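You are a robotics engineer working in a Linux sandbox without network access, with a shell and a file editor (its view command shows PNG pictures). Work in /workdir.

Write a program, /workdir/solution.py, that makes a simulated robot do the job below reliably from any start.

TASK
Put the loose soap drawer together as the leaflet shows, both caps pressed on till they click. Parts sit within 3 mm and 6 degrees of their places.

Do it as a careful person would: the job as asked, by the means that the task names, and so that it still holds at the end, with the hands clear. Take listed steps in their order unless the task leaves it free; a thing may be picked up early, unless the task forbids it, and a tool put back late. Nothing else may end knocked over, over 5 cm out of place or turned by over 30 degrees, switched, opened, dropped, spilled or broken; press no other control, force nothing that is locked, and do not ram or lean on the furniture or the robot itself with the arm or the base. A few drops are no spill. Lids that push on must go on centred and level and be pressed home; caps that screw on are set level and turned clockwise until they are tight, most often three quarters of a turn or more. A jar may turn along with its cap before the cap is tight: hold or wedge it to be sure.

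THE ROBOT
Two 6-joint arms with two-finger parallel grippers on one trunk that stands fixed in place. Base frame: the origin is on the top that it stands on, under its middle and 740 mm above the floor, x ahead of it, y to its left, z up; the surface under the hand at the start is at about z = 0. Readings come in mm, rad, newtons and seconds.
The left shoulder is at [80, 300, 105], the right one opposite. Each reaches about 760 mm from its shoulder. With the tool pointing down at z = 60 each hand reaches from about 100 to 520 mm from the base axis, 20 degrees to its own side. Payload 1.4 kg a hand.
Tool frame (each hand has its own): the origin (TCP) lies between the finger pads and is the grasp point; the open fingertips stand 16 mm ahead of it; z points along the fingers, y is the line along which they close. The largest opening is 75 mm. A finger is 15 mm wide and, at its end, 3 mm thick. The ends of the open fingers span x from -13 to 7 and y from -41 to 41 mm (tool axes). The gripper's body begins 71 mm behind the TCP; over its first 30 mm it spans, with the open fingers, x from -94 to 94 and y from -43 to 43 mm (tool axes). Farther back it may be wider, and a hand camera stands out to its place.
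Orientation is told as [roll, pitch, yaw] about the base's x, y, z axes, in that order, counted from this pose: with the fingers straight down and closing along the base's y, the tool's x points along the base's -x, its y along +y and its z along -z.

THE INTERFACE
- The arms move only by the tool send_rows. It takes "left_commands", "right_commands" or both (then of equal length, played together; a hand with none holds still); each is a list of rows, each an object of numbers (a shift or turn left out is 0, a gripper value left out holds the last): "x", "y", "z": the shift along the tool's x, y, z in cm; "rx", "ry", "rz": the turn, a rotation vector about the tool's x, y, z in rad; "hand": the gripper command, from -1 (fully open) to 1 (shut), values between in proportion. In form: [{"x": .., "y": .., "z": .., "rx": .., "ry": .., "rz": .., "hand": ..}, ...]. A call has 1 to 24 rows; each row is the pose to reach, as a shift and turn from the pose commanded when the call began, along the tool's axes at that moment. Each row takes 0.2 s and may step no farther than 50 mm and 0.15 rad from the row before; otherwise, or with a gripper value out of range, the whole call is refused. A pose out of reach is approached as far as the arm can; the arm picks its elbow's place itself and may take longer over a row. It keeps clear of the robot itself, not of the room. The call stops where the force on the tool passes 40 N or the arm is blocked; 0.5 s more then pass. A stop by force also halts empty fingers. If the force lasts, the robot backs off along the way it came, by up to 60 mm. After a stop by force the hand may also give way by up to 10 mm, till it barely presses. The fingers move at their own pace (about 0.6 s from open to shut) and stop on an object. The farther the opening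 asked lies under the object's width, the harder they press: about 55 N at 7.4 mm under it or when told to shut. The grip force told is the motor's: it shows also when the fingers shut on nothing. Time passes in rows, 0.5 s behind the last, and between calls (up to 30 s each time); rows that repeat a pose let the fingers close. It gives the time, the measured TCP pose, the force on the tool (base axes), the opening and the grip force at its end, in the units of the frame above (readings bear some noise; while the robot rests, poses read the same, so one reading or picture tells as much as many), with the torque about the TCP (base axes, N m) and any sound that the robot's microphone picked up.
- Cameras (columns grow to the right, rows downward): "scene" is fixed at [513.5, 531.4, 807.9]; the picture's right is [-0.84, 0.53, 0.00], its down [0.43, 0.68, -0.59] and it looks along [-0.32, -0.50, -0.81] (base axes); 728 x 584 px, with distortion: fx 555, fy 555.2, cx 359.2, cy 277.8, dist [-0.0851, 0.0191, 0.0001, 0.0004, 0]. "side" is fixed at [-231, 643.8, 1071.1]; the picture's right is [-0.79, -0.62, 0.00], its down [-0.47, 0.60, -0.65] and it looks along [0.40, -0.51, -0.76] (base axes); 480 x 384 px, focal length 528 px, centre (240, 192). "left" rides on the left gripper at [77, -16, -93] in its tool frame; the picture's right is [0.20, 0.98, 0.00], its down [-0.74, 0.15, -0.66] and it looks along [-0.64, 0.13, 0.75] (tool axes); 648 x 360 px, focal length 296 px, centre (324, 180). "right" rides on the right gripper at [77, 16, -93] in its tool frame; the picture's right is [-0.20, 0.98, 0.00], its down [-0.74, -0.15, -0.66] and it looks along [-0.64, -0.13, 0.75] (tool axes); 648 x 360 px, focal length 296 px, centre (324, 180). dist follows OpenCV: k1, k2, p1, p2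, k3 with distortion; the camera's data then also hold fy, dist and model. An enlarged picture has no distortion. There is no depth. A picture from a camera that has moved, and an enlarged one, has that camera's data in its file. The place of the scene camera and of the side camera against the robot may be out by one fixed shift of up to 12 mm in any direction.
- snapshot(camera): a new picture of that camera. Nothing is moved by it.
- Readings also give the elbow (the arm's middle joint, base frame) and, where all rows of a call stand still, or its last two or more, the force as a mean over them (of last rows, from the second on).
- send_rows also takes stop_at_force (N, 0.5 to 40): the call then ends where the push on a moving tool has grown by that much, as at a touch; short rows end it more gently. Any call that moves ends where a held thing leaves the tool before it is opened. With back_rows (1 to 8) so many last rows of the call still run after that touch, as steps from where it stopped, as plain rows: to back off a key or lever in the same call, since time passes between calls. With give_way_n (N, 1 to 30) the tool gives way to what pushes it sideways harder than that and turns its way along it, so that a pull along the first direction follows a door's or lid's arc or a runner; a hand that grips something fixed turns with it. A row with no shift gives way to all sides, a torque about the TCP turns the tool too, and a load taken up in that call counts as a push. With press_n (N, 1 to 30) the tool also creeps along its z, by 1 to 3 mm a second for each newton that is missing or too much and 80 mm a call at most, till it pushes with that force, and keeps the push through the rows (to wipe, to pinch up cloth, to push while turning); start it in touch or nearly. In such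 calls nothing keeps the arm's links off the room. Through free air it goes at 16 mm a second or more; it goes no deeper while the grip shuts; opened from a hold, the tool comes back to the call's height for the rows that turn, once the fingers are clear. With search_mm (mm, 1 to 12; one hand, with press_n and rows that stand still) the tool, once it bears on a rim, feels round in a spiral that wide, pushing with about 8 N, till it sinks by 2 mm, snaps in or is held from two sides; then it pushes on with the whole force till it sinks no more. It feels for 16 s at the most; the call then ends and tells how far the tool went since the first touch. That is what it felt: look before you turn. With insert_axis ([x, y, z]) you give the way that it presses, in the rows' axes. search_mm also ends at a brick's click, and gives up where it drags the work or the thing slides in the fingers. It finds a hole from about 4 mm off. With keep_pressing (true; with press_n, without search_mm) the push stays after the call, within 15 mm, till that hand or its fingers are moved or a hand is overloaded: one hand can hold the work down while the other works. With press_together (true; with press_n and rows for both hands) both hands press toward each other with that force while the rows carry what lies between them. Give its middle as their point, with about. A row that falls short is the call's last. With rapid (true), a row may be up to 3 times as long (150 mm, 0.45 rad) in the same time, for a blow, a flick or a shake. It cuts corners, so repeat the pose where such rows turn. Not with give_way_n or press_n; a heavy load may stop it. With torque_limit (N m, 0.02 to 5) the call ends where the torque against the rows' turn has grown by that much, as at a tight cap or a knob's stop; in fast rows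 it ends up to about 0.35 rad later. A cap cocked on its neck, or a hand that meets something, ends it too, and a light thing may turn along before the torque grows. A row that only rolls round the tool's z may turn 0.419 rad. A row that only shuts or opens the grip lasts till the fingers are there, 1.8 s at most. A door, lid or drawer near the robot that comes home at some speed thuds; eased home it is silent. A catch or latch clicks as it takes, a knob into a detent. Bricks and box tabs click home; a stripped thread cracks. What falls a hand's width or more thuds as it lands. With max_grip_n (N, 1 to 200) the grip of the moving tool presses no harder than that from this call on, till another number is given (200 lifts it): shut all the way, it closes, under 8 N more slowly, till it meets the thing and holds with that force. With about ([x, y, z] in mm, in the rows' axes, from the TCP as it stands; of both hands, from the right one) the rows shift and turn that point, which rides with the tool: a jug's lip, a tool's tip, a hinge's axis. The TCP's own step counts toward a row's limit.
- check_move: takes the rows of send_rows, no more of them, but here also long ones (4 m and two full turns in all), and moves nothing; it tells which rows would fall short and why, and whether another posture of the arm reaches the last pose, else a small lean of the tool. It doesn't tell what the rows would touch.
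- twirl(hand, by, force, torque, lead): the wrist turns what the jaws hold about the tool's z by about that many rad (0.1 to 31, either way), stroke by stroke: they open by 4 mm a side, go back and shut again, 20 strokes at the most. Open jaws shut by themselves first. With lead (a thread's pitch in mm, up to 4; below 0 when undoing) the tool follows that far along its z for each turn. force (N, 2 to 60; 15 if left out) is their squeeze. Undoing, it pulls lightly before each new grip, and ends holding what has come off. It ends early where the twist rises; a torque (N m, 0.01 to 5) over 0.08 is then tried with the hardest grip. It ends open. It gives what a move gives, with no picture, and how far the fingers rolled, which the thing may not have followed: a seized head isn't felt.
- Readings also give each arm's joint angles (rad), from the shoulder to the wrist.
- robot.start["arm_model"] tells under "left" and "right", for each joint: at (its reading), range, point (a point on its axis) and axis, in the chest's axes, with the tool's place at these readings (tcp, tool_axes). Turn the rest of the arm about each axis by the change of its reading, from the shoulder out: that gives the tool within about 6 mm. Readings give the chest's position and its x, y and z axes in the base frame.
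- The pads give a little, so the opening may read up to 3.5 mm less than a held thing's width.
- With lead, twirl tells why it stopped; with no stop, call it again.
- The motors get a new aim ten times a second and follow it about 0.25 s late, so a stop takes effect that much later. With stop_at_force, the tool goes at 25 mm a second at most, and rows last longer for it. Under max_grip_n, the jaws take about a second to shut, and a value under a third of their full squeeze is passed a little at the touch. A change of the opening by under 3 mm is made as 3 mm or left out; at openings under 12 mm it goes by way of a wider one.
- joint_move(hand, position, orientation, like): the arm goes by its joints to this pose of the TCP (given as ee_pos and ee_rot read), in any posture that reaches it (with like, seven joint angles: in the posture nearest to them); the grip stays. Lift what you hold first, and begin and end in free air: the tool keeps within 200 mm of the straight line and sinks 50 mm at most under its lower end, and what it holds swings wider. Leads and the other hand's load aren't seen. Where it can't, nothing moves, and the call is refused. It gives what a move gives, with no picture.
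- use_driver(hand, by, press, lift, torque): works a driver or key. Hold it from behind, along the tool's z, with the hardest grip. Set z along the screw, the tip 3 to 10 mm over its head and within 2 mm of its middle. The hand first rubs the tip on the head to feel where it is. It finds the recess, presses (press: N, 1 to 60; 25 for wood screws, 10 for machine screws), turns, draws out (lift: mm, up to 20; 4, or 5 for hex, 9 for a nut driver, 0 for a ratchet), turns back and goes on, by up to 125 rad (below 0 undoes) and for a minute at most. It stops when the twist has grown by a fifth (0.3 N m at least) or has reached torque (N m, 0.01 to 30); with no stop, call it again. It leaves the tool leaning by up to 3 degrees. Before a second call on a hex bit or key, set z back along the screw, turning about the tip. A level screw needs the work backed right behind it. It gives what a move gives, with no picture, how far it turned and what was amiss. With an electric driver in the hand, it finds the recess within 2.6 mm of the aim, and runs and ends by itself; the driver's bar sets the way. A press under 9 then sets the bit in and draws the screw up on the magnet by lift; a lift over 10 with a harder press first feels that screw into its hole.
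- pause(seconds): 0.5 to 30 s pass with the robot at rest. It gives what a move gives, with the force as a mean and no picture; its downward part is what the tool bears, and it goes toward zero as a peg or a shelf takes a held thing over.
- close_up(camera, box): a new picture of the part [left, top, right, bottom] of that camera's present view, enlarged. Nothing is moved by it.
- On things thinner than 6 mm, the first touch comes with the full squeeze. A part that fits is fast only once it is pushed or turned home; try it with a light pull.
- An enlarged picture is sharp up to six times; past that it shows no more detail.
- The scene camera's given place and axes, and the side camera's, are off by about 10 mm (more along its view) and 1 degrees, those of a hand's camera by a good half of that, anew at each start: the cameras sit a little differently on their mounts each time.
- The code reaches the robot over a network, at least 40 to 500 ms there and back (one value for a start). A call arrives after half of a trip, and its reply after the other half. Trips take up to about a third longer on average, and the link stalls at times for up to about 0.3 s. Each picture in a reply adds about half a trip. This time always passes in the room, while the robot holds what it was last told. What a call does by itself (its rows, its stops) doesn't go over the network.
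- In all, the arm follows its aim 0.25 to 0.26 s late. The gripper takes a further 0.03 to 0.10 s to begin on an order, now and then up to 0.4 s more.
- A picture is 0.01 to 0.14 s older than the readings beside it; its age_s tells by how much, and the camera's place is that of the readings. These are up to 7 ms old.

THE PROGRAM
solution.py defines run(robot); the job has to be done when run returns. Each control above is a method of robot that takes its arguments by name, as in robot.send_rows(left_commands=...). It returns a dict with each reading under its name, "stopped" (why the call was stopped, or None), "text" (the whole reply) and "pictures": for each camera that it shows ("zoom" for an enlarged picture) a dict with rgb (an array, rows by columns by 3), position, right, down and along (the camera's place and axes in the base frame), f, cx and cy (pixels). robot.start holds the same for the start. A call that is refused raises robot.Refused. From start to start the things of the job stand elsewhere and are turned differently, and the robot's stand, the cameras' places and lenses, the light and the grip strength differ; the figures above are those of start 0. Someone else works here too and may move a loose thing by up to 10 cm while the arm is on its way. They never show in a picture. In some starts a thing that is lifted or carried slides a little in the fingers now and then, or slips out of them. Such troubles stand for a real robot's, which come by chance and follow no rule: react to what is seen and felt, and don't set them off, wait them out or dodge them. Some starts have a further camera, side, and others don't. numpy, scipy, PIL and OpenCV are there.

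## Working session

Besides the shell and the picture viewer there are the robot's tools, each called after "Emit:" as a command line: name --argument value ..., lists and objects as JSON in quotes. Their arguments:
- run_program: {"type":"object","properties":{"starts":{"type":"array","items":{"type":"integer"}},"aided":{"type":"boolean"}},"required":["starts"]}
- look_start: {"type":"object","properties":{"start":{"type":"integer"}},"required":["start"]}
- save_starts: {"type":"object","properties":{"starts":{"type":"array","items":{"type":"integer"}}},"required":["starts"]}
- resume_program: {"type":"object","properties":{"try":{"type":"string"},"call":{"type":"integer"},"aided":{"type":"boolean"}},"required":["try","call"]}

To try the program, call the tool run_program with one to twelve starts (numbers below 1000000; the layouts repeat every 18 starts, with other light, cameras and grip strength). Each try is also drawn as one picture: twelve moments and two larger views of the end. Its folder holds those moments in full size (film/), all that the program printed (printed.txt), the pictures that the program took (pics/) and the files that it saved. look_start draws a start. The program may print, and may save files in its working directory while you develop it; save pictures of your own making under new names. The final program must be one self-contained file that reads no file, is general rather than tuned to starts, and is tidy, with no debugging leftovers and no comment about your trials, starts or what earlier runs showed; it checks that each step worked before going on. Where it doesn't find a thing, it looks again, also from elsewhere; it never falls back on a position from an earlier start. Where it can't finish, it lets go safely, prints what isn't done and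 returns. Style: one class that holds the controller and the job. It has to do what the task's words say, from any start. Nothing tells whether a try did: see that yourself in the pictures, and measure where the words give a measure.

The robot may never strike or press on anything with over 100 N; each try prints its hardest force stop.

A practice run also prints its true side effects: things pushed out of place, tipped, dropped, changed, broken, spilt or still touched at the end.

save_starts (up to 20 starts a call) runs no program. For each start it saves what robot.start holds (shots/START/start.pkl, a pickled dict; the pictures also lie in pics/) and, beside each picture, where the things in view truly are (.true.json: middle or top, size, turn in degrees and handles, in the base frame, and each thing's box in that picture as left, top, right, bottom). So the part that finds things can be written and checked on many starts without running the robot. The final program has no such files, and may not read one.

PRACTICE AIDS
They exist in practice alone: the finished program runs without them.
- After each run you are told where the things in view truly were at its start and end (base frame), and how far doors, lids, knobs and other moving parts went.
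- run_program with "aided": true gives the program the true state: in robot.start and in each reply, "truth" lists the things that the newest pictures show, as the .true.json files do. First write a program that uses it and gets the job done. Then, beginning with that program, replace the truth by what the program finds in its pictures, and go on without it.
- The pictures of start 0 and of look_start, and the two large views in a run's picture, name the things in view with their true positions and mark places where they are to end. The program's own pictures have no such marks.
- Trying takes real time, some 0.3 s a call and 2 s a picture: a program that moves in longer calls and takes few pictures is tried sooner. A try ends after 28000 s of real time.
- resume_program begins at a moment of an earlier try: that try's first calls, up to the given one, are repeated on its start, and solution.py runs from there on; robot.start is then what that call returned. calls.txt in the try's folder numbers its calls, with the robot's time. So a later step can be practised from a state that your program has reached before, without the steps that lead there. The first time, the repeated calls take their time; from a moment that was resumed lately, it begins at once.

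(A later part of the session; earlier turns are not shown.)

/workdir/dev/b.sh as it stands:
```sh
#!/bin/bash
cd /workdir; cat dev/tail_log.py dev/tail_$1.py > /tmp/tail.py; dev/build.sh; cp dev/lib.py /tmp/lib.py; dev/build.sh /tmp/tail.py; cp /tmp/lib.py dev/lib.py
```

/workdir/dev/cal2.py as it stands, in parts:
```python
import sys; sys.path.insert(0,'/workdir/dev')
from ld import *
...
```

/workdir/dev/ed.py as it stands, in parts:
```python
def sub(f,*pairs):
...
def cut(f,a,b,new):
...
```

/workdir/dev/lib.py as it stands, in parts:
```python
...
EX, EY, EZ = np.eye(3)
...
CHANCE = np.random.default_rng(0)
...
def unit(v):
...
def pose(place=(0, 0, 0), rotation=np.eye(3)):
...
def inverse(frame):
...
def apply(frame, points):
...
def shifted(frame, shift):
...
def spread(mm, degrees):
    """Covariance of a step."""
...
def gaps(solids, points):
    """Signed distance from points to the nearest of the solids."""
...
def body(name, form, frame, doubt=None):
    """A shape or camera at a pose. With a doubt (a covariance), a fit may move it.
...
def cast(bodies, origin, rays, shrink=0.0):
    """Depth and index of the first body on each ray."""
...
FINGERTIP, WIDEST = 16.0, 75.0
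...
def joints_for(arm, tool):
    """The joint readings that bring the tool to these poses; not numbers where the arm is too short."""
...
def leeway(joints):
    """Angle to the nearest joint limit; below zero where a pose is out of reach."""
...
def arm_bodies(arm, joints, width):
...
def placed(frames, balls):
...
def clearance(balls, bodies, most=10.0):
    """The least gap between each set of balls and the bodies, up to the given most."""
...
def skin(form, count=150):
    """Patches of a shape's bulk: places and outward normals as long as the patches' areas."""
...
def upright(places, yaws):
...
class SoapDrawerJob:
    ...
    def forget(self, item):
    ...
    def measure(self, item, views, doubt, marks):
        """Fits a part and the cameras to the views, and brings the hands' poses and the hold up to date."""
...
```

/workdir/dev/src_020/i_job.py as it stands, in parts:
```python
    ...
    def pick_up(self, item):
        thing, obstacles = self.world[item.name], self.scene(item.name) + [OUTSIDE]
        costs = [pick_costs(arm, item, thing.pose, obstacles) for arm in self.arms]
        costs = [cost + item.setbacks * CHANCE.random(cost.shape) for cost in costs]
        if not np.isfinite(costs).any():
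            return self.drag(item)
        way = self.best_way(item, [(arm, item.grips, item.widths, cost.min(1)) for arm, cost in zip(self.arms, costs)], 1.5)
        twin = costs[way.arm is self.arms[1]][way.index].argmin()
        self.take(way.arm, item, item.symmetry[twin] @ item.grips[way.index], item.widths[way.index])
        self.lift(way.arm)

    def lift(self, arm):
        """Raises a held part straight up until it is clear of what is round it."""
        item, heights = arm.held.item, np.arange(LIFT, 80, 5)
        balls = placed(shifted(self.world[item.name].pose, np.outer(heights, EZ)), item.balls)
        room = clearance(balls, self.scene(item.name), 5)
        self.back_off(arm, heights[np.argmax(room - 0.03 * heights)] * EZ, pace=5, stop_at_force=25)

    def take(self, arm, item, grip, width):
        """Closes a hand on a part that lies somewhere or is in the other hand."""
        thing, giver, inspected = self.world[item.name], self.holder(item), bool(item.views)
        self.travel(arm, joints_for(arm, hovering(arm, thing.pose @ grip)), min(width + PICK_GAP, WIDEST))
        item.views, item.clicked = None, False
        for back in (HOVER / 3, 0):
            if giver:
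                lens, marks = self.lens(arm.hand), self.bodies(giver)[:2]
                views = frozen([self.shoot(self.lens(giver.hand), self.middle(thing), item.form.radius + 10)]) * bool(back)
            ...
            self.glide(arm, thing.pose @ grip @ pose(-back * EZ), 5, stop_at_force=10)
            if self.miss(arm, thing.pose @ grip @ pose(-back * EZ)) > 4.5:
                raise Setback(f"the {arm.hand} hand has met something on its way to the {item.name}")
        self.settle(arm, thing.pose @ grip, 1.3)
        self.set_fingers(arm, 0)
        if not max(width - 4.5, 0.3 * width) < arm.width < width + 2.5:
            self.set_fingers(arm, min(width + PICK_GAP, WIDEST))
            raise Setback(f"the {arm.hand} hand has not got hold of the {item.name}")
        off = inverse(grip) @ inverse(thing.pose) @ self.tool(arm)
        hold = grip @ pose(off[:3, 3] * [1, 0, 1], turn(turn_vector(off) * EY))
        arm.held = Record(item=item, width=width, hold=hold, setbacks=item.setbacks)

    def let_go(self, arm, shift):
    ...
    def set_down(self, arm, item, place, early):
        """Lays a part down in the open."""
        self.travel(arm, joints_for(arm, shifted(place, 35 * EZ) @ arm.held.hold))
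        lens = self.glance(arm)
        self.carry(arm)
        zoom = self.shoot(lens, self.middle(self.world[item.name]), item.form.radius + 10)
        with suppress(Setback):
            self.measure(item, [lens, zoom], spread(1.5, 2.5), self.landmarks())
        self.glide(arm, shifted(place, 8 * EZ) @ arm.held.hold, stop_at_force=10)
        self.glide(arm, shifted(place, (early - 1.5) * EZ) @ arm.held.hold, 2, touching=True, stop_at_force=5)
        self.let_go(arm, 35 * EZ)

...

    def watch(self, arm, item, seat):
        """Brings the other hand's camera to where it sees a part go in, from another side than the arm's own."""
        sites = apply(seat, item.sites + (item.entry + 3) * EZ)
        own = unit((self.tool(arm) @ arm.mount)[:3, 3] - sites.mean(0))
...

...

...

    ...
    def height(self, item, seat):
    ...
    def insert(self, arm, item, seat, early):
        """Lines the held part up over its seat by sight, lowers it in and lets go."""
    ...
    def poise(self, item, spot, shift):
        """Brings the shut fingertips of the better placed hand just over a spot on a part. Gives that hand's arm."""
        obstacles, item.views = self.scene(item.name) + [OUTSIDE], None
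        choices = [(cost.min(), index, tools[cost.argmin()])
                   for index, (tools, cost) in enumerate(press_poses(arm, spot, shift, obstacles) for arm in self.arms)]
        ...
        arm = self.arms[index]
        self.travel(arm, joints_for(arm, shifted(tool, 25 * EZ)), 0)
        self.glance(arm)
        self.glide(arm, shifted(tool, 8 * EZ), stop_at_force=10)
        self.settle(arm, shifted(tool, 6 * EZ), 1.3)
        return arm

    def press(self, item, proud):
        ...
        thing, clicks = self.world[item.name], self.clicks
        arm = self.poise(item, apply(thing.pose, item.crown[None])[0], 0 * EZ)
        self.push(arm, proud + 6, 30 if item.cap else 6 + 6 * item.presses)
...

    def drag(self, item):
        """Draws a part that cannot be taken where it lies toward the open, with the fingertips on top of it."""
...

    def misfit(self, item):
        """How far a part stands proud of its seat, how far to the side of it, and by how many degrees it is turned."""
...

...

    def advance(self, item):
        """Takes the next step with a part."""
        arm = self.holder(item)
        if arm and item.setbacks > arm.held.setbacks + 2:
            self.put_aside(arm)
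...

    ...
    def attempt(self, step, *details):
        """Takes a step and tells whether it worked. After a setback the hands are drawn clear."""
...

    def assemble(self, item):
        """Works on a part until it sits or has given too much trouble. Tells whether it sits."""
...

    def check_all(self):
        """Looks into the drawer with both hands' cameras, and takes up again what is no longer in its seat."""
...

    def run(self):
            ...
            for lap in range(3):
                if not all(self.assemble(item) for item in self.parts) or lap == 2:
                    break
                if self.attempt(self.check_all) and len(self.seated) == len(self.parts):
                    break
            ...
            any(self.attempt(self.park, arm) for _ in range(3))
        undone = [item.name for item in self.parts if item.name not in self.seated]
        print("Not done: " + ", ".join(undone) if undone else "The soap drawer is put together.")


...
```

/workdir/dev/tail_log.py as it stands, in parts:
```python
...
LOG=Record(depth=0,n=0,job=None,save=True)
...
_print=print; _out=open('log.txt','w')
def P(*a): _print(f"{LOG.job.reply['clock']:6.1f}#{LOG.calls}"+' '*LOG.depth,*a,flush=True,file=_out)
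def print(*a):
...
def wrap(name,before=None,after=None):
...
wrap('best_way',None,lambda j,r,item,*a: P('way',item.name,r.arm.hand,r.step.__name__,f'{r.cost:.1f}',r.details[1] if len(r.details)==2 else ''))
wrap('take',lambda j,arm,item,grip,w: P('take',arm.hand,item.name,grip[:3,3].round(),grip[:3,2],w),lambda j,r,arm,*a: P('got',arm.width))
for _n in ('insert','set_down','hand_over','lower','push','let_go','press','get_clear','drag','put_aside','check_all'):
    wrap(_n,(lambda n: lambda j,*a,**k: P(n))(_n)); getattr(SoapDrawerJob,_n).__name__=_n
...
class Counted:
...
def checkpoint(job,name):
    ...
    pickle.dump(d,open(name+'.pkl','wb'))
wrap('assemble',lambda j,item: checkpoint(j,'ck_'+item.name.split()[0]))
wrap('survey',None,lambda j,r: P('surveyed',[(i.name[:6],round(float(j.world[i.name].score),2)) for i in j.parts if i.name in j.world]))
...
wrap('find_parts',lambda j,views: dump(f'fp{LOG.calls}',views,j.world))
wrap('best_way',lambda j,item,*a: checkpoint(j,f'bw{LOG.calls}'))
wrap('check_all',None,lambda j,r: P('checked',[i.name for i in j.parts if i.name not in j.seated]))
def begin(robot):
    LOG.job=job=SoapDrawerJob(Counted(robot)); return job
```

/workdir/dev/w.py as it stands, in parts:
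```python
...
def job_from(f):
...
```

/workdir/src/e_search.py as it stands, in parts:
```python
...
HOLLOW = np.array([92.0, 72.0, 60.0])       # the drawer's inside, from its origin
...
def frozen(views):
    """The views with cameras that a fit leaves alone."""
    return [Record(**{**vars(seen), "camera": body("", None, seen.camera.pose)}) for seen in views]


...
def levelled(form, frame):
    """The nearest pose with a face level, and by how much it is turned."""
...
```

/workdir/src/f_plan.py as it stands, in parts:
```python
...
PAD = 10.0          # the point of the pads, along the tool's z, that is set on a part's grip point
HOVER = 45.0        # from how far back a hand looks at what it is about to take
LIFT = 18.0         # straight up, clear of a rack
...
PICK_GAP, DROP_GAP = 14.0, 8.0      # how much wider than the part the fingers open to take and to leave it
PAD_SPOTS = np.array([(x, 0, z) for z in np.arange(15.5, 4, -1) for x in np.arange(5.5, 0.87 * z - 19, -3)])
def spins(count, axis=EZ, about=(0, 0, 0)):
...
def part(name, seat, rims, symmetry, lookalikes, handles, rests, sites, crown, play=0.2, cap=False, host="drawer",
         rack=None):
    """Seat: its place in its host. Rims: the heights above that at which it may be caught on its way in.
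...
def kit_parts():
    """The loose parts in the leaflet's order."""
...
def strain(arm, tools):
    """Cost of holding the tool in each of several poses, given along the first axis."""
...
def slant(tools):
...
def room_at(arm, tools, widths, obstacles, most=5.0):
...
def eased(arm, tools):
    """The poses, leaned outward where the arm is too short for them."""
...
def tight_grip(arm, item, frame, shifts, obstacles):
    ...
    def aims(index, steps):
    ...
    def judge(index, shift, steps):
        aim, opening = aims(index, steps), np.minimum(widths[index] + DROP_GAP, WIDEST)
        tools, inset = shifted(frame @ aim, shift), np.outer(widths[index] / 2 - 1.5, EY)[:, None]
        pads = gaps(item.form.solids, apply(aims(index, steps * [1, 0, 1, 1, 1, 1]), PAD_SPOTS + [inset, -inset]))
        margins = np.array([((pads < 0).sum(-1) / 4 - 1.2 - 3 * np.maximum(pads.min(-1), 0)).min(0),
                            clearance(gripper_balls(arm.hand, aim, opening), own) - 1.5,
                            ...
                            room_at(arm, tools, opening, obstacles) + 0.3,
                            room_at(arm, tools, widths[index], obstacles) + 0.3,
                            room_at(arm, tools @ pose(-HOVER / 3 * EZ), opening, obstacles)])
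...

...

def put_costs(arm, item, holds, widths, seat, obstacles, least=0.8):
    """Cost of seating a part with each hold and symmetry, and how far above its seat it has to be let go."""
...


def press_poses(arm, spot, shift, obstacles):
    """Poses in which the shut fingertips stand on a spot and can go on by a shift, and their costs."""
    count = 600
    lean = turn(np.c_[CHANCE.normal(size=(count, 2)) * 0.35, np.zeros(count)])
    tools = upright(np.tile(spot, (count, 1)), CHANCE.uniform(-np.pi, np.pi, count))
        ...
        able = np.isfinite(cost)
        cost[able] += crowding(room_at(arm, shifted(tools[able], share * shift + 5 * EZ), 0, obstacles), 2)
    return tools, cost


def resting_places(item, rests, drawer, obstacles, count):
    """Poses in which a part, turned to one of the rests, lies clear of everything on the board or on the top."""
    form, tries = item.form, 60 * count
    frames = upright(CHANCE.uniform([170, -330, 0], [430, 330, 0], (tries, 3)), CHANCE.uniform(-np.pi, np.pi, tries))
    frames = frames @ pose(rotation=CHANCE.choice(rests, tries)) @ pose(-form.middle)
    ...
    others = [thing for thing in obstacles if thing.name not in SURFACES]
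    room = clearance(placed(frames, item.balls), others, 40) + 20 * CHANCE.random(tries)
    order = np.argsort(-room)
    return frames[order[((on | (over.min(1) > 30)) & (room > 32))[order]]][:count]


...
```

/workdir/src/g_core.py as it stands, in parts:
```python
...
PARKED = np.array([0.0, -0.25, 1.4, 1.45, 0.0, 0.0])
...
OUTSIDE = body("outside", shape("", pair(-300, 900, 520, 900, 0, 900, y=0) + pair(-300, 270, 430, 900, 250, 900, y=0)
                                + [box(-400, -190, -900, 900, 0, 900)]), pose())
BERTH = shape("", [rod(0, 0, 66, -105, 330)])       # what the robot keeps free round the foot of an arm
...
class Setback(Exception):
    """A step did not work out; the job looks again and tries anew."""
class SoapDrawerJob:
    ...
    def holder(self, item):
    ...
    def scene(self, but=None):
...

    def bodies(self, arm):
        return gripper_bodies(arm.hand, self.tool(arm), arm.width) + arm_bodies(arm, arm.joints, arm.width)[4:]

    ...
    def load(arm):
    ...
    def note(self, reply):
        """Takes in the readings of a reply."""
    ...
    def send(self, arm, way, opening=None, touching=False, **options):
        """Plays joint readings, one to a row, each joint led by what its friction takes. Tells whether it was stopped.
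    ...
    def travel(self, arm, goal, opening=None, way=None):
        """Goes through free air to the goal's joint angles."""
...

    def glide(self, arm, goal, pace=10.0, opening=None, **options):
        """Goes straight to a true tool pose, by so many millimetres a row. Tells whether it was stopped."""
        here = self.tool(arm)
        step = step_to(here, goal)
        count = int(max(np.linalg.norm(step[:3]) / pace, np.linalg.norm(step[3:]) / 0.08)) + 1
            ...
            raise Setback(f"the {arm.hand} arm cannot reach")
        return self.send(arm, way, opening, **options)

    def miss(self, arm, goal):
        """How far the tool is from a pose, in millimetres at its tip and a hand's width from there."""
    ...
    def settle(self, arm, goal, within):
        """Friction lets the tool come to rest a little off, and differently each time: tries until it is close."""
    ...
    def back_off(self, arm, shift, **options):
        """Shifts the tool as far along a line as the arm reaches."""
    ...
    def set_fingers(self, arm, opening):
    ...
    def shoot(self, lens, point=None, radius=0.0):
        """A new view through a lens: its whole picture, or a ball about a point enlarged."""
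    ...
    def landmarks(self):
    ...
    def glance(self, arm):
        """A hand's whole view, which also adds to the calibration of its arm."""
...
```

```bash
cd /workdir && cat > /tmp/e1.py <<'E'
import sys; sys.path.insert(0,'/workdir/dev')
from ed import *
sub('src/f_plan.py',
'''        tools, inset = shifted(frame @ aim, shift), np.outer(widths[index] / 2 - 1.5, EY)[:, None]
        pads = gaps(item.form.solids, apply(aims(index, steps * [1, 0, 1, 1, 1, 1]), PAD_SPOTS + [inset, -inset]))
''','''        tools, centred = shifted(frame @ aim, shift), aims(index, steps * [1, 0, 1, 1, 1, 1])
        inset = np.outer(widths[index] / 2 - 1.5, EY)[:, None]
        pads = gaps(item.form.solids, apply(centred, PAD_SPOTS + [inset, -inset]))
''',
'''room_at(arm, tools, widths[index], obstacles) + 0.3,''','''room_at(arm, shifted(frame @ centred, shift), widths[index], obstacles) + 0.3,''',
'''def put_costs(''','''def free_shifts(item, frame, obstacles):
    """Level shifts along which a part meets nothing."""
    shifts = spins(16)[:, None, :3, 0] * np.arange(0, 44, 2)[:, None]
    balls = item.form.edges[:, :4] * [1, 1, 1, 0]
    room = np.minimum.accumulate(clearance(placed(shifted(frame, shifts + 1.5 * EZ), balls), obstacles, 0), axis=1)
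    return shifts[:, ::3][room[:, ::3] > room[0, 0] - 0.7]


def put_costs(''',
'''    count = 600
    lean''','''    count = 1500
    lean''',
'''shifted(tools[able], share * shift + 5 * EZ), 0, obstacles), 2)''','''shifted(tools[able], share * shift + 3 * EZ), 0, obstacles))''')
sub('src/g_core.py',
'''    def glide(self, arm, goal, pace=10.0, opening=None, **options):
        """Goes straight to a true tool pose, by so many millimetres a row. Tells whether it was stopped."""
        here = self.tool(arm)
''','''    def glide(self, arm, goal, pace=10.0, start=None, **options):
        """Goes straight to a true tool pose, by so many millimetres a row. Tells whether it was stopped."""
        here = self.tool(arm) if start is None else start
''','''return self.send(arm, way, opening, **options)''','''return self.send(arm, way, **options)''',
'''    def bodies(self, arm):''','''    def loose(self):
        return [item for item in self.parts if item.name not in self.seated]

    def in_drawer(self, item):
        if item.name not in self.world:
            return False
        place = apply(inverse(self.world["drawer"].pose), self.middle(self.world[item.name])[None])
        return (np.abs(place) < HOLLOW + 30 * EZ).all()

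    def bodies(self, arm):''')
sub('src/i_job.py',
'''            return self.drag(item)
''','''            return self.work_free(item)
''',
'''    def lift(self, arm):''','''    def work_free(self, item):
        """Deals with a part that none of its usual grips reaches: takes it with a tight grip,
        or draws it to where one fits, or takes out a seated part that is in the way."""
        frame, seated = self.world[item.name].pose, [each.name for each in self.parts if each.name in self.seated]
        choices = [[name] for name in seated if name in ("liquid gate", "short divider", "prewash sieve")]
        choices += [seated] * (bool(seated) and "siphon cap" not in seated)
        for gone in [[]] + choices * int(self.in_drawer(item)):
            obstacles = [thing for thing in self.scene(item.name) if thing.name not in gone] + [OUTSIDE]
            for shifts in (np.zeros((1, 3)), free_shifts(item, frame, obstacles)):
                found = max((tight_grip(arm, item, frame, shifts, obstacles) for arm in self.arms),
                            key=lambda grip: grip.merit)
                if found.margin < min(0.25 * item.setbacks, 2) * CHANCE.random():
                    continue
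                if gone:
                    return self.pick_up(next(each for each in self.parts if each.name == gone[-1]))
                if found.shift.any():
                    item.setbacks += 1
                    return self.drag(item, found.shift)
                self.take(found.arm, item, found.grip, found.width, found.aim)
                return self.lift(found.arm)
        raise Setback(f"the {item.name} cannot be taken where it lies")

    def lift(self, arm):''',
'''        room = clearance(balls, self.scene(item.name), 5)
''','''        room = clearance(balls, self.scene(item.name), 9)
''',
'''np.arange(LIFT, 80, 5)''','''np.arange(LIFT, 85, 5)''')
cut('src/i_job.py','''    def take(self''','''        off = inverse(grip)''',
'''    def take(self, arm, item, grip, width, tight=None):
        """Closes a hand on a part that lies somewhere or is in the other hand.

        In a tight place the hand opens less and comes to the given pose on the part instead of the grip."""
        thing, giver = self.world[item.name], self.holder(item)
        aim, gap = (grip, PICK_GAP) if tight is None else (tight, DROP_GAP)
        opening, doubt = min(width + gap, WIDEST), spread(1.2, 1.5) if item.views or giver else spread(2, 3)

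        def before(back):
            return thing.pose @ aim @ pose(np.multiply.outer(back, -EZ))

        hovers = eased(arm, before(HOVER * np.array([1, 1.3, 1.6])))
        room = room_at(arm, hovers, opening, self.scene(item.name), 9) - 99 * (leeway(joints_for(arm, hovers)) < 0.02)
        item.views, item.clicked = None, False
        self.travel(arm, joints_for(arm, hovers[room.argmax()]), opening)
        if tight is not None:
            self.glide(arm, hovers[room.argmax()] @ pose(3 * EZ))
        for back in (HOVER / 3, 0):
            if giver:
                lens, marks = self.lens(arm.hand), self.bodies(giver)[:2]
                views = frozen([self.shoot(self.lens(giver.hand), self.middle(thing), item.form.radius + 10)]
                               if back else [])
            else:
                lens, marks = self.glance(arm) if back else self.lens(arm.hand), self.landmarks()
                views = [lens] * bool(back)
            views.append(self.shoot(lens, before(-PAD)[:3, 3], min(item.form.radius + 14, 55)))
            if self.measure(item, views, doubt if back else spread(0.8, 0.6), marks) > 7 and not giver:
                raise Setback(f"the {item.name} has moved")
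            if not back:
                self.settle(arm, before(HOVER / 4), 0.5 + gap / 12)
            self.glide(arm, before(back), 5, stop_at_force=10)
            if self.miss(arm, before(back)) > 4.5:
                raise Setback(f"the {arm.hand} hand has met something on its way to the {item.name}")
        self.settle(arm, before(0), 1.3)
        self.set_fingers(arm, 0)
        if not max(width - 4.5, 0.3 * width) < arm.width < width + 2.5:
            self.set_fingers(arm, opening)
            raise Setback(f"the {arm.hand} hand has not got hold of the {item.name}")
        self.seated.discard(item.name)
''')
sub('src/e_search.py','''"camera": body("", None, seen.camera.pose)})''','''"camera": Record(pose=seen.camera.pose, doubt=None, arm=None)})''')
cut('src/i_job.py','''        self.glide(arm, shifted(place, 8 * EZ)''','''    def watch(''',
'''        self.glide(arm, shifted(place, 18 * EZ) @ arm.held.hold, stop_at_force=10)
        self.settle(arm, shifted(place, 15 * EZ) @ arm.held.hold, 1.3)
        for force in (5, 9):
            if self.height(item, place) > early + 3:
                self.glide(arm, shifted(place, (early - 1) * EZ) @ arm.held.hold, 3, touching=True, stop_at_force=force)
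        self.let_go(arm, 35 * EZ)

    def put_aside(self, arm):
        """Stands a held part in its rack or lays it down, if it can be as it lies still."""
        item, drawer, ways = arm.held.item, self.world["drawer"].pose, []
        obstacles, level = self.scene(item.name) + [OUTSIDE], levelled(item.form, self.world[item.name].pose)[0]
        places = [(price, place) for price, rests in ((2, item.rests), (8, level[None, :3, :3]))
                  for place in resting_places(item, rests, drawer, obstacles, 30)]
        if item.rack and clearance(placed(drawer @ pose(item.rack + EZ), item.balls), obstacles) > -0.5:
            places += [(0, drawer @ pose(item.rack) @ flip) for flip in item.lookalikes]
        for price, place in places:
            cost, early = put_costs(arm, item, arm.held.hold[None], np.array([arm.held.width]), place, obstacles, -0.5)
            ways.append((price + cost.min(), place @ item.symmetry[cost.argmin()], early.flat[cost.argmin()]))
        cost, *way = min(ways, key=lambda way: way[0], default=[np.inf])
        if cost == np.inf:
            raise Setback(f"there is no place to lay the {item.name} down")
        self.set_down(arm, item, *way)

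''')
cut('src/i_job.py','''    def drag(self''','''    def misfit''',
'''    def drag(self, item, shift):
        """Draws a part along with the shut fingertips lightly on top of it."""
        thing, middle = self.world[item.name], self.middle(self.world[item.name])
        depth = cast([thing], middle + 200 * EZ, -EZ[None])[0][0]
        arm, tool = self.poise(item, middle + (200 - min(depth, 200)) * EZ, shift)
        start = shifted(tool, -2 * EZ)
        self.glide(arm, start, 2, touching=True, stop_at_force=15)
        self.glide(arm, shifted(start, shift + 6 * unit(shift)), 3, start, touching=True, stop_at_force=25)
        thing.pose = shifted(thing.pose, (self.tool(arm) - start)[:3, 3] * [1, 1, 0])
        self.back_off(arm, 60 * EZ)

''')
sub('src/i_job.py',
'''just over a spot on a part. Gives that hand's arm."""''','''just over a spot on a part.

        Gives that hand's arm, and its pose on the spot."""''',
'''        self.settle(arm, shifted(tool, 6 * EZ), 1.3)
        return arm
''','''        self.settle(arm, shifted(tool, 6 * EZ), 1.3)
        return arm, tool
''','''arm = self.poise(item, apply(thing.pose, item.crown[None])[0], 0 * EZ)''','''arm, _ = self.poise(item, apply(thing.pose, item.crown[None])[0], 0 * EZ)''',
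'''        self.travel(arm, joints_for(arm, shifted(tool, 25 * EZ)), 0)
''','''        self.travel(arm, joints_for(arm, eased(arm, shifted(tool, max(25, 70 - spot[2]) * EZ))), 0)
''',
'''    def advance(self, item):
        """Takes the next step with a part."""
        arm = self.holder(item)
        if arm and item.setbacks > arm.held.setbacks + 2:''','''    def advance(self, item, due):
        """Takes the next step with a part: toward its seat if it is due, or else out of the way."""
        arm = self.holder(item)
        if arm and (not due or item.setbacks > arm.held.setbacks + 2):''')
cut('src/i_job.py','''    def assemble(self''','''    def check_all''',
'''    def assemble(self):
        """Seats the loose parts in their order, unless one gives too much trouble. Tells whether all sit.

        A part that lies in the drawer before its turn is dealt with first."""
        for _ in range(250):
            if not (loose := self.loose()):
                break
            strays = [item for item in loose[1:] if self.in_drawer(item)]
            item = ([item for item in loose if self.holder(item)] + strays + loose)[0]
            if item.setbacks > 16:
                break
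            if not self.attempt(self.advance, item, item is loose[0] and not strays):
                item.setbacks, item.views = item.setbacks + 1, None
        return not self.loose()

''')
sub('src/i_job.py','''if not all(self.assemble(item) for item in self.parts) or lap == 2:''','''if not self.assemble() or lap == 2:''',
'''and len(self.seated) == len(self.parts):''','''and not self.loose():''',
'''        undone = [item.name for item in self.parts if item.name not in self.seated]
        print("Not done: " + ", ".join(undone) if undone else "The soap drawer is put together.")''',
'''        undone = ", ".join(item.name for item in self.loose())
        print(f"Not done: {undone}" if undone else "The soap drawer is put together.")''')
sub('dev/tail_log.py','''lambda j,arm,item,grip,w: P('take',arm.hand,item.name,grip[:3,3].round(),grip[:3,2],w)''','''lambda j,arm,item,grip,w,t=None: P('take',arm.hand,item.name,grip[:3,3].round(),grip[:3,2],w,'' if t is None else ('TIGHT',t[:3,3].round(),t[:3,2]))''',
'''wrap('assemble',lambda j,item: checkpoint(j,'ck_'+item.name.split()[0]))''','''wrap('advance',lambda j,item,due: checkpoint(j,f'ck{LOG.calls}'))
_tg=tight_grip
def tight_grip(arm,item,frame,shifts,obstacles):
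    r=_tg(arm,item,frame,shifts,obstacles); P('tight',arm.hand,len(shifts),len(obstacles),round(r.margin,1),r.shift.round(),r.width); return r''',
'''wrap('best_way',lambda j,item,*a: checkpoint(j,f'bw{LOG.calls}'))
''','',
"'drag','put_aside'","'drag','work_free','put_aside'",
'''def begin(robot):''','''def resume(robot,f):
    import sys; sys.modules.setdefault('solution',sys.modules.get(__name__))
    d=pickle.load(open(f,'rb')); LOG.job=job=SoapDrawerJob.__new__(SoapDrawerJob); vars(job).update(d); job.parts=kit_parts()
    job.robot=Counted(robot); job.pictures={n:robot.snapshot(camera=n)['pictures'][n] for n in job.gains}
    for p,s in zip(job.parts,d['items']): vars(p).update(s)
    for a in job.arms:
        if a.held: a.held.item=next(p for p in job.parts if p.name==a.held.item.name)
    for arm, other in (job.arms, job.arms[::-1]): arm.neighbour = [body('berth', BERTH, other.base), *arm_bodies(other, PARKED, WIDEST)]
    job.note(robot.start); return job
def begin(robot):''')
E
python3 /tmp/e1.py; cat > dev/tail_r.py <<'E'
def run(robot):
    job=resume(robot,'/workdir/runs/020_start180/bw166.pkl')
    a=job.arms[0]; a.held=None; a.lead=np.zeros(6); a.moves=0; a.slip=pose(); job.forget(job.parts[1])
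    job.parts=job.parts[:2]
    try: job.assemble()
    except Exception: P(traceback.format_exc()); _print(traceback.format_exc()[-500:])
    _print('seated',len(job.seated),'cpu',round(time.process_time()))
E
dev/b.sh r; sed -n 164,172p runs/020_start180/calls.txt | cut -c1-200
```

```text
164 404.2 s send_rows
165 405.9 s send_rows
166 408.2 s send_rows
167 413.9 s send_rows
168 416.2 s send_rows
169 421.1 s send_rows
170 421.5 s close_up
171 422.1 s close_up
172 426.5 s send_rows
```

Emit:
resume_program --try "020_start180" --call 168

```text
start 180: the program ran to its end; ended at 611 s after 66 calls; force stops 0; side effects: soap drawer gate is still touched; picture: runs/021_start180/film.png
truly, at the start (base frame, mm): long divider middle [272.0, 226.0, 22.0], turned -88.0 degrees; short divider middle [395.0, 366.0, 40.0], turned -88.0 degrees; liquid gate middle [315.0, 364.0, 40.0], turned -88.0 degrees; softener cup middle [348.0, -78.0, 39.0], turned -78.0 degrees; prewash sieve middle [268.0, -210.0, 38.0], turned 18.0 degrees; level float middle [219.0, 298.0, 23.0], turned 19.0 degrees; drawer front panel middle [452.0, -102.0, 47.0], turned -88.0 degrees; siphon cap middle [403.0, -4.0, 21.0], turned -140.0 degrees; release catch middle [415.0, -142.0, 22.0], turned 147.0 degrees; soap drawer middle [352.0, 114.0, 42.0], turned -88.0 degrees; soap drawer parts board middle [342.0, 115.0, 12.0], turned -88.0 degrees; soap drawer leaflet middle [607.0, 107.0, 133.0], turned -85.0 degrees; small yellow t-shirt middle [264.0, 600.0, 30.0], its own corners (two of the hem, then the upper outer ends) [[210.0, 582.0, 1.0], [221.0, 645.0, 1.0], [243.0, 694.0, 1.0], [309.0, 583.0, 1.0]], the middle of its top edge [250.0, 650.0, 33.0],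 21% lying open; shower head parts board middle [559.0, 406.0, -198.0], turned -88.0 degrees
truly, at the end (base frame, mm): long divider middle [337.0, 259.0, 40.0], turned -88.0 degrees; short divider middle [395.0, 366.0, 40.0], turned -88.0 degrees; liquid gate middle [376.0, 134.0, 82.0], turned -176.0 degrees; softener cup middle [348.0, -78.0, 39.0], turned -78.0 degrees; prewash sieve middle [268.0, -210.0, 38.0], turned 18.0 degrees; level float middle [219.0, 298.0, 23.0], turned 19.0 degrees; drawer front panel middle [452.0, -103.0, 47.0], turned -88.0 degrees; siphon cap middle [403.0, -4.0, 21.0], turned -140.0 degrees; release catch middle [415.0, -142.0, 22.0], turned 147.0 degrees; soap drawer middle [352.0, 115.0, 42.0], turned -88.0 degrees; soap drawer parts board middle [342.0, 114.0, 12.0], turned -88.0 degrees; soap drawer leaflet middle [607.0, 107.0, 133.0], turned -85.0 degrees; hand towel middle [115.0, -481.0, 433.0], its own corners [[-6.0, -487.0, 305.0], [233.0, -488.0, 307.0], [230.0, -465.0, 315.0], [-3.0, -476.0, 316.0]], 6% lying open; shower head parts board middle [559.0, 406.0, -198.0], turned -88.0 degrees
515 the liquid gate has moved
609 there is no place to lay the liquid gate down
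611 there is no place to lay the liquid gate down
611 there is no place to lay the liquid gate down
611 there is no place to lay the liquid gate down
611 there is no place to lay the liquid gate down
611 there is no place to lay the liquid gate down
611 there is no place to lay the liquid gate down
seated 0 cpu 78
```

```bash
cd /workdir; cut -c1-220 runs/021_start180/log.txt | awk '$1+0<610' 
```

```text
 416.2#0 forget liquid gate
 423.6#3   i1 liquid gate 0.85/69 lead 3
 428.6#5   glance l 0.83/633 [-0.4  0.5 -0.3]
 435.6#8   glance l 0.85/683 [-0.4 -0.4  0.3]
 435.6#9   i2 liquid gate 0.76/213 lead 13
 435.6#9  inspected liquid gate [18.6 53.7  6.4][ 74.6  66.1 -73.9] 0.76 13.0
 435.6#9  work_free
 435.6#9   tight left 1 15 -2.9 [0. 0. 0.] 55
 435.6#9   tight right 1 15 -2.3 [0. 0. 0.] 55
 435.6#9   tight left 25 15 -1.2 [ 0. 12.  0.] 55
 435.6#9   tight right 25 15 -2.3 [ 0. 12.  0.] 55
 435.6#9   tight left 1 14 1.1 [0. 0. 0.] 55
 435.6#9   tight right 1 14 -0.5 [0. 0. 0.] 55
 435.6#9   way long divider left insert 0.6 0.0
 435.6#9   take left long divider [-5.  0. 53.] [ 0.17  0.   -0.98] 4 
 471.1#11    glance l 0.84/609 [-0.1 -0.  -0.4]
 471.1#12    m3 le le  0.86/686 moved 1.1 [  0.8 -12.2   4.6][ 0.  -0.5 -0.1] [0.86, 0.86]
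 475.1#13    glide l [-1.4 -0.4  1.4] [-0.1 -0.2  0. ] F [ 0.6 -0.6  0.8]  {'stop_at_force': 10} 
 475.1#14    m4 le  0.84/494 moved 1.3 [  0.8 -12.1   4.2][ 0. -0. -0.] [0.84]
 477.6#15    glide l [ 0.2 -0.  -0.4] [ 0.1  0.2 -0. ] F [ 0.2 -0.3  1.2]   
 479.7#16    glide l [ 0.2  0.2 -1.2] [ 0.1 -0.1 -0. ] F [-0.4  0.5  0. ]  {'stop_at_force': 10} 
 481.4#17   got 3.0
 485.7#18   glide l [ 0.9 -0.3  0.4] [0.1 0.  0. ] F [-1.7  0.8 -1.6] [ -0.1 -12.8  71.8][-0.4 -0.  -0.3] {'pace': 5, 'stop_at_force': 25} 
 485.7#18  put_aside
 485.7#18   set_down
 489.7#20    glance l 0.89/415 [-0.4 -1.  -0.2]
 489.7#21    m5 le le  0.83/248 moved 1.0 [-12.8 143.7  35.7][-0.1 -0.1  0.1] [0.88, 0.88]
 493.2#22    glide l [-0.3  0.5 -0.3] [ 0.  -0.2 -0. ] F [-0.9  0.   0.1] [ -9.9 144.5  18.3][-0.   0.2  0. ] {'stop_at_force': 10} 
 494.9#23    glide l [-0.6 -0.7 -0.7] [-0.1 -0.1  0.1] F [-0.7  0.7  0. ] [ -9.4 145.8  15.7][ 0.1  0.1 -0.1]  
 497.4#24    glide l [ 0.5  0.5 -1.2] [-0.  -0.2 -0.2] F [-0.9  0.5  2.8] [-10.7 144.6   0.2][0.  0.2 0.2] {'touching': True, 'stop_at_force': 5} stopped in row 8 (left hand): the force on the tool changed by as much
 497.4#24    let_go
 501.6#26     glide l [ 0.2 -0.3 -0.5] [ 0.1  0.  -0.1] F [-1.3 -0.9 -0.8]   
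 501.6#26  work_free
 501.6#26   tight left 1 15 1.0 [0. 0. 0.] 55
 501.6#26   tight right 1 15 -1.0 [0. 0. 0.] 55
 501.6#26   take left liquid gate [-14.  28.  28.] [1. 0. 0.] 55 ('TIGHT', array([-14.,  12.,  30.]), array([ 1.  , -0.01, -0.04]))
 515.3#28    glide l [ 1.1 -0.2  0.5] [ 0.  -0.4 -0.1] F [ 0.7 -0.5  0.2]   
 515.3#29    glance l 0.88/499 [-0.6 -1.2 -1. ]
 515.3#30    m6 le le  0.79/191 moved 14.5 [15.8 61.6  6.3][ 68.3  70.3 -67.9] [0.85, 0.85]
 515.3#30 SETBACK the liquid gate has moved
 515.3#30 get_clear
 520.2#32   glance l 0.90/534 [ 0.8 -0.6 -0.4]
 529.4#36   glance l 0.88/533 [-0.2  0.3 -0.2]
 529.4#37   i7 liquid gate 0.70/289 lead 24
 529.4#37  inspected liquid gate [15.9 61.5  6.7][ 68.7  70.4 -67.6] 0.7 24.0
 529.4#37  work_free
 529.4#37   tight left 1 15 -2.0 [0. 0. 0.] 55
 529.4#37   tight right 1 15 -1.1 [0. 0. 0.] 55
 529.4#37   tight left 35 15 2.3 [  7. -17.   0.] 55
 529.4#37   tight right 35 15 1.6 [ -0. -18.   0.] 55
 529.4#37   drag
 551.9#39    glance l 0.89/541 [-0.8 -0.7 -0.4]
 555.8#40    glide l [ 0.8 -0.3 -0.5] [-0.1 -0.2  0. ] F [ 0.5 -1.2  0.6]  {'stop_at_force': 10} 
 557.5#41    glide l [ 0.5 -0.3 -0.9] [-0.  -0.1  0. ] F [-0.2  0.1  0.7]   
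 560.0#42    glide l [ 1.4 -0.8 -1.5] [-0.1 -0.3  0. ] F [0.1 0.2 6.2]  {'touching': True, 'stop_at_force': 15} 
 563.0#43    glide l [ 1.9 -4.4 -1.6] [-1.  -0.1 -0.2] F [-1.4  1.8  3.4]  {'touching': True, 'stop_at_force': 25} 
 565.8#44    glide l [ 0.6 -1.3  1.7] [-0.  -0.4 -0.1] F [-0.5 -1.1 -1.5]   
 570.5#46   glance l 0.83/407 [-0.9 -0.9 -0.7]
 577.0#49   glance l 0.88/394 [-0.2 -0.3  0. ]
 577.0#50   i8 liquid gate 0.80/296 lead 14
 577.0#50  inspected liquid gate [24.6 45.5  6.1][ 68.1  69.9 -68.1] 0.8 14.0
 577.0#50  work_free
 577.0#50   tight left 1 15 2.3 [0. 0. 0.] 55
 577.0#50   tight right 1 15 1.5 [0. 0. 0.] 55
 577.0#50   take left liquid gate [-13.  -2.  28.] [0.98 0.17 0.  ] 55 ('TIGHT', array([-15.,   1.,  28.]), array([1.  , 0.08, 0.  ]))
 593.3#52    glide l [-0.7  0.1 -0.9] [-0.2  0.3  0.3] F [-0.2  0.4  1. ]   
 593.3#53    glance l 0.88/434 [-0.1  0.1  0. ]
 593.3#54    m9 le le  0.78/221 moved 0.4 [24.4 45.7  6.3][ 68.   70.2 -67.9] [0.85, 0.85]
 597.3#55    glide l [ 0.2  1.  -1.2] [ 0.1  0.  -0.2] F [-0.9 -0.6  0.5]  {'stop_at_force': 10} 
 597.3#56    m10 le  0.75/145 moved 0.3 [24.6 45.8  6.2][ 68.   70.3 -68. ] [0.79]
 599.5#57    glide l [ 0.5  0.4 -0.7] [ 0.1 -0.  -0. ] F [-0.6 -0.9  1.1]   
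 601.5#58    glide l [-0.7 -0.1 -1.2] [0.1 0.  0.1] F [ 0.3 -0.4  1. ]  {'stop_at_force': 10} 
 603.2#59    glide l [-0.1  0.1 -0.6] [-0.1  0.   0.1] F [-0.7  0.   1.8]   
 605.1#60   got 54.0
 608.6#61   glide l [ 0.5 -0.8  0.7] [-0.3 -0.5 -0.2] F [ 0.2 -0.2 -0.2] [23.9 46.4 53.6][ 68.   70.9 -68.1] {'pace': 5, 'stop_at_force': 25} 
 608.6#61  put_aside
 608.6#61 SETBACK there is no place to lay the liquid gate down
 608.6#61 get_clear
```

```bash
cd /workdir/dev; cat > t2.py <<'E'
from w import *
job=job_from('../runs/021_start180/ck61.pkl')
item=job.parts[1]; arm=job.arms[0]
obs=job.scene(item.name)+[OUTSIDE]
for it in job.parts:
    P=resting_places(it,it.rests,job.world['drawer'].pose,job.scene(it.name)+[OUTSIDE],30); print(it.name,len(P))
for n,t in job.world.items(): print(n,SoapDrawerJob.middle(t).round())
E
python3 t2.py
```

```text
long divider 30
liquid gate 30
short divider 30
softener cup 30
siphon cap 30
prewash sieve 30
release catch 30
level float 30
front panel 30
table [350.   0. -20.]
mast [  0.   0. 450.]
drawer [354. 115.  42.]
board [344. 115.   6.]
clips [377. 116.  18.]
leaflet [614. 108. 134.]
long divider [339. 259.  40.]
front panel [ 456. -101.   52.]
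softener cup [352. -78.  39.]
prewash sieve [ 272. -211.   39.]
short divider [397. 367.  40.]
siphon cap [407.  -2.  21.]
level float [221. 298.  23.]
release catch [ 419. -141.   22.]
liquid gate [379. 135.  65.]
```

```bash
cd /workdir/dev; cat > t2.py <<'E'
from w import *
job=job_from('../runs/021_start180/ck61.pkl')
item=job.parts[1]; arm=job.arms[0]
obs=job.scene(item.name)+[OUTSIDE]
print(arm.held.hold)
P=resting_places(item,item.rests,job.world['drawer'].pose,obs,30)
for p in P[:8]:
    tools=p@item.symmetry@arm.held.hold
    print(p[:3,3],slant(tools),strain(arm,tools[None]),room_at(arm,tools,63,obs),put_costs(arm,item,arm.held.hold[None],np.array([55]),p,obs,-0.5))
print(clearance(placed(job.world['drawer'].pose @ pose(item.rack + EZ), item.balls), obs))
job.set_down=lambda *a: print('ok',a[2:])
job.put_aside(arm)
E
python3 t2.py; grep -A12 "608.6#61 get_clear" ../runs/021_start180/log.txt | cut -c1-200
```

```text
[[  0.08   0.     1.   -15.56]
 [ -1.     0.     0.08   1.73]
 [  0.    -1.     0.    27.5 ]
 [  0.     0.     0.     1.  ]]
[ 395.1  -270.39    2.  ] [0.02  inf] [inf inf] [5. 5.] (array([[inf, inf]]), array([[0., 0.]]))
[ 388.43 -313.09    2.  ] [0.02  inf] [inf inf] [5. 5.] (array([[inf, inf]]), array([[0., 0.]]))
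[ 382.98 -336.72    2.  ] [0.02  inf] [inf inf] [5. 5.] (array([[inf, inf]]), array([[0., 0.]]))
[ 217.14 -351.16    2.  ] [0.02  inf] [inf inf] [5. 5.] (array([[inf, inf]]), array([[0., 0.]]))
[ 436.41 -298.61    2.  ] [0.02  inf] [inf inf] [5. 5.] (array([[inf, inf]]), array([[0., 0.]]))
[ 423.52 -303.45    2.  ] [0.02  inf] [inf inf] [5. 5.] (array([[inf, inf]]), array([[0., 0.]]))
[ 399.56 -338.8     2.  ] [0.02  inf] [inf inf] [5. 5.] (array([[inf, inf]]), array([[0., 0.]]))
[ 166.37 -342.52    2.  ] [0.02  inf] [inf inf] [5. 5.] (array([[inf, inf]]), array([[0., 0.]]))
0.29999999999999716
 608.6#61 get_clear
 611.1#62  glide l [ 0.4 -0.3  0.9] [ 0.  -0.1 -0. ] F [-0.5  0.6 -0.9] [23.6 46.7 70.7][ 67.9  71.  -68.2] {'pace': 5, 'stop_at_force': 25} 
 611.1#62  put_aside
 611.1#62 SETBACK there is no place to lay the liquid gate down
 611.1#62 get_clear
 611.1#62  put_aside
 611.1#62 SETBACK there is no place to lay the liquid gate down
 611.1#62 get_clear
 611.1#62  put_aside
 611.1#62 SETBACK there is no place to lay the liquid gate down
 611.1#62 get_clear
 611.1#62  put_aside
 611.1#62 SETBACK there is no place to lay the liquid gate downTraceback (most recent call last):
  File "/workdir/dev/t2.py", line 12, in <module>
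    job.put_aside(arm)
    ~~~~~~~~~~~~~^^^^^
  File "/workdir/dev/lib.py", line 2023, in put_aside
    raise Setback(f"there is no place to lay the {item.name} down")
lib.Setback: there is no place to lay the liquid gate down
```

```bash
cd /workdir && cat > /tmp/e1.py <<'E'
import sys; sys.path.insert(0,'/workdir/dev')
from ed import *
sub('src/f_plan.py',
'''    form, tries = item.form, 60 * count
    frames = upright(CHANCE.uniform([170, -330, 0], [430, 330, 0], (tries, 3)),''','''    form, tries = item.form, 6000
    frames = upright(CHANCE.uniform([170, -370, 0], [440, 370, 0], (tries, 3)),''',
'''    room = clearance(placed(frames, item.balls), others, 40) + 20 * CHANCE.random(tries)
    order = np.argsort(-room)
    return frames[order[((on | (over.min(1) > 30)) & (room > 32))[order]]][:count]
''','''    room = clearance(placed(frames, np.vstack([item.balls, skin(form)[:, :4] * [1, 1, 1, 0]])), others, 24)
    order = np.argsort(-room, kind="stable")
    return frames[order[((on | (over.min(1) > 24)) & (room > 12))[order]]][:count]
''')
sub('src/i_job.py','drawer, obstacles, 30)]','drawer, obstacles, 120)]')
E
python3 /tmp/e1.py; dev/b.sh a; cd dev; time python3 t2.py | tail -7; cat > t.py <<'E'
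from w import *
for s in (181,184,185,188):
  for ck in ('ck_long','ck_front'):
    job=job_from(f'../runs/020_start{s}/{ck}.pkl')
    for it in (job.parts[0],job.parts[3],job.parts[8]):
        P=resting_places(it,it.rests,job.world['drawer'].pose,job.scene(it.name)+[OUTSIDE],24); M=apply(P,it.form.middle[None])[:,0]; print(s,ck,it.name,len(P),np.percentile(M[:,0],[0,50,100]).round(),np.percentile(M[:,1],[0,25,50,75,100]).round())
E
python3 t.py
```

```text
[ 310.04 -331.66    2.  ] [0.02  inf] [inf inf] [5. 5.] (array([[inf, inf]]), array([[0., 0.]]))
[ 308.21 -387.57    2.  ] [0.02  inf] [inf inf] [5. 5.] (array([[inf, inf]]), array([[0., 0.]]))
[ 372.88 -331.67    2.  ] [0.02  inf] [inf inf] [5. 5.] (array([[inf, inf]]), array([[0., 0.]]))
[ 170.29 -337.28    2.  ] [0.02  inf] [inf inf] [5. 5.] (array([[inf, inf]]), array([[0., 0.]]))
[ 342.89 -320.62    2.  ] [0.02  inf] [inf inf] [5. 5.] (array([[inf, inf]]), array([[0., 0.]]))
[ 191.77 -271.97    2.  ] [0.02  inf] [inf inf] [5. 5.] (array([[inf, inf]]), array([[0., 0.]]))
0.29999999999999716
181 ck_long long divider 24 [184. 265. 378.] [-367. -361. -352. -343. -316.]
181 ck_long softener cup 24 [233. 288. 366.] [-369. -358. -346. -328. -314.]
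181 ck_long front panel 24 [171. 366. 432.] [-369. -353. -345. -311. -227.]
181 ck_front long divider 24 [171. 267. 391.] [-370. -362. -350. -315. -117.]
181 ck_front softener cup 24 [178. 251. 379.] [-369. -351. -233. -121.  -76.]
181 ck_front front panel 24 [171. 271. 430.] [-367. -358. -326. -134.  308.]
184 ck_long long divider 24 [171. 201. 430.] [-370. -349. -335.  344.  364.]
184 ck_long softener cup 24 [172. 281. 323.] [-369. -360. -185. -163. -148.]
184 ck_long front panel 24 [173. 317. 440.] [-368. -345.  317.  358.  370.]
184 ck_front long divider 24 [174. 311. 436.] [-368. -353. -221.  335.  362.]
184 ck_front softener cup 24 [285. 318. 418.] [-270. -251. -227. -199.  362.]
184 ck_front front panel 24 [179. 314. 432.] [-370. -318. -215. -194.  365.]
185 ck_long long divider 24 [171. 195. 432.] [-368. -350. -311. -220.  356.]
185 ck_long softener cup 24 [170. 181. 347.] [-358. -328. -286. -194.  -88.]
185 ck_long front panel 24 [171. 203. 426.] [-369. -348. -296. -204.  368.]
185 ck_front long divider 24 [174. 196. 376.] [-370. -344. -290. -163.  370.]
185 ck_front softener cup 24 [172. 346. 419.] [-358. -273. -242. -217.  -87.]
185 ck_front front panel 24 [175. 200. 412.] [-365. -320. -275. -206.  344.]
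188 ck_long long divider 24 [170. 220. 430.] [-365. -169.  243.  330.  366.]
188 ck_long softener cup 24 [175. 230. 315.] [-369. -341. -150.  199.  354.]
188 ck_long front panel 24 [172. 200. 436.] [-368. -352. -145.  295.  344.]
188 ck_front long divider 24 [176. 200. 343.] [-368. -153.  236.  343.  366.]
188 ck_front softener cup 24 [170. 230. 328.] [-363. -197. -109.  291.  355.]
188 ck_front front panel 24 [172. 196. 316.] [-342. -150.  211.  265.  369.]Traceback (most recent call last):
  File "/workdir/dev/t2.py", line 12, in <module>
    job.put_aside(arm)
    ~~~~~~~~~~~~~^^^^^
  File "/workdir/dev/lib.py", line 2023, in put_aside
    raise Setback(f"there is no place to lay the {item.name} down")
lib.Setback: there is no place to lay the liquid gate down

real	0m5.292s
user	0m7.086s
sys	0m0.691s
```

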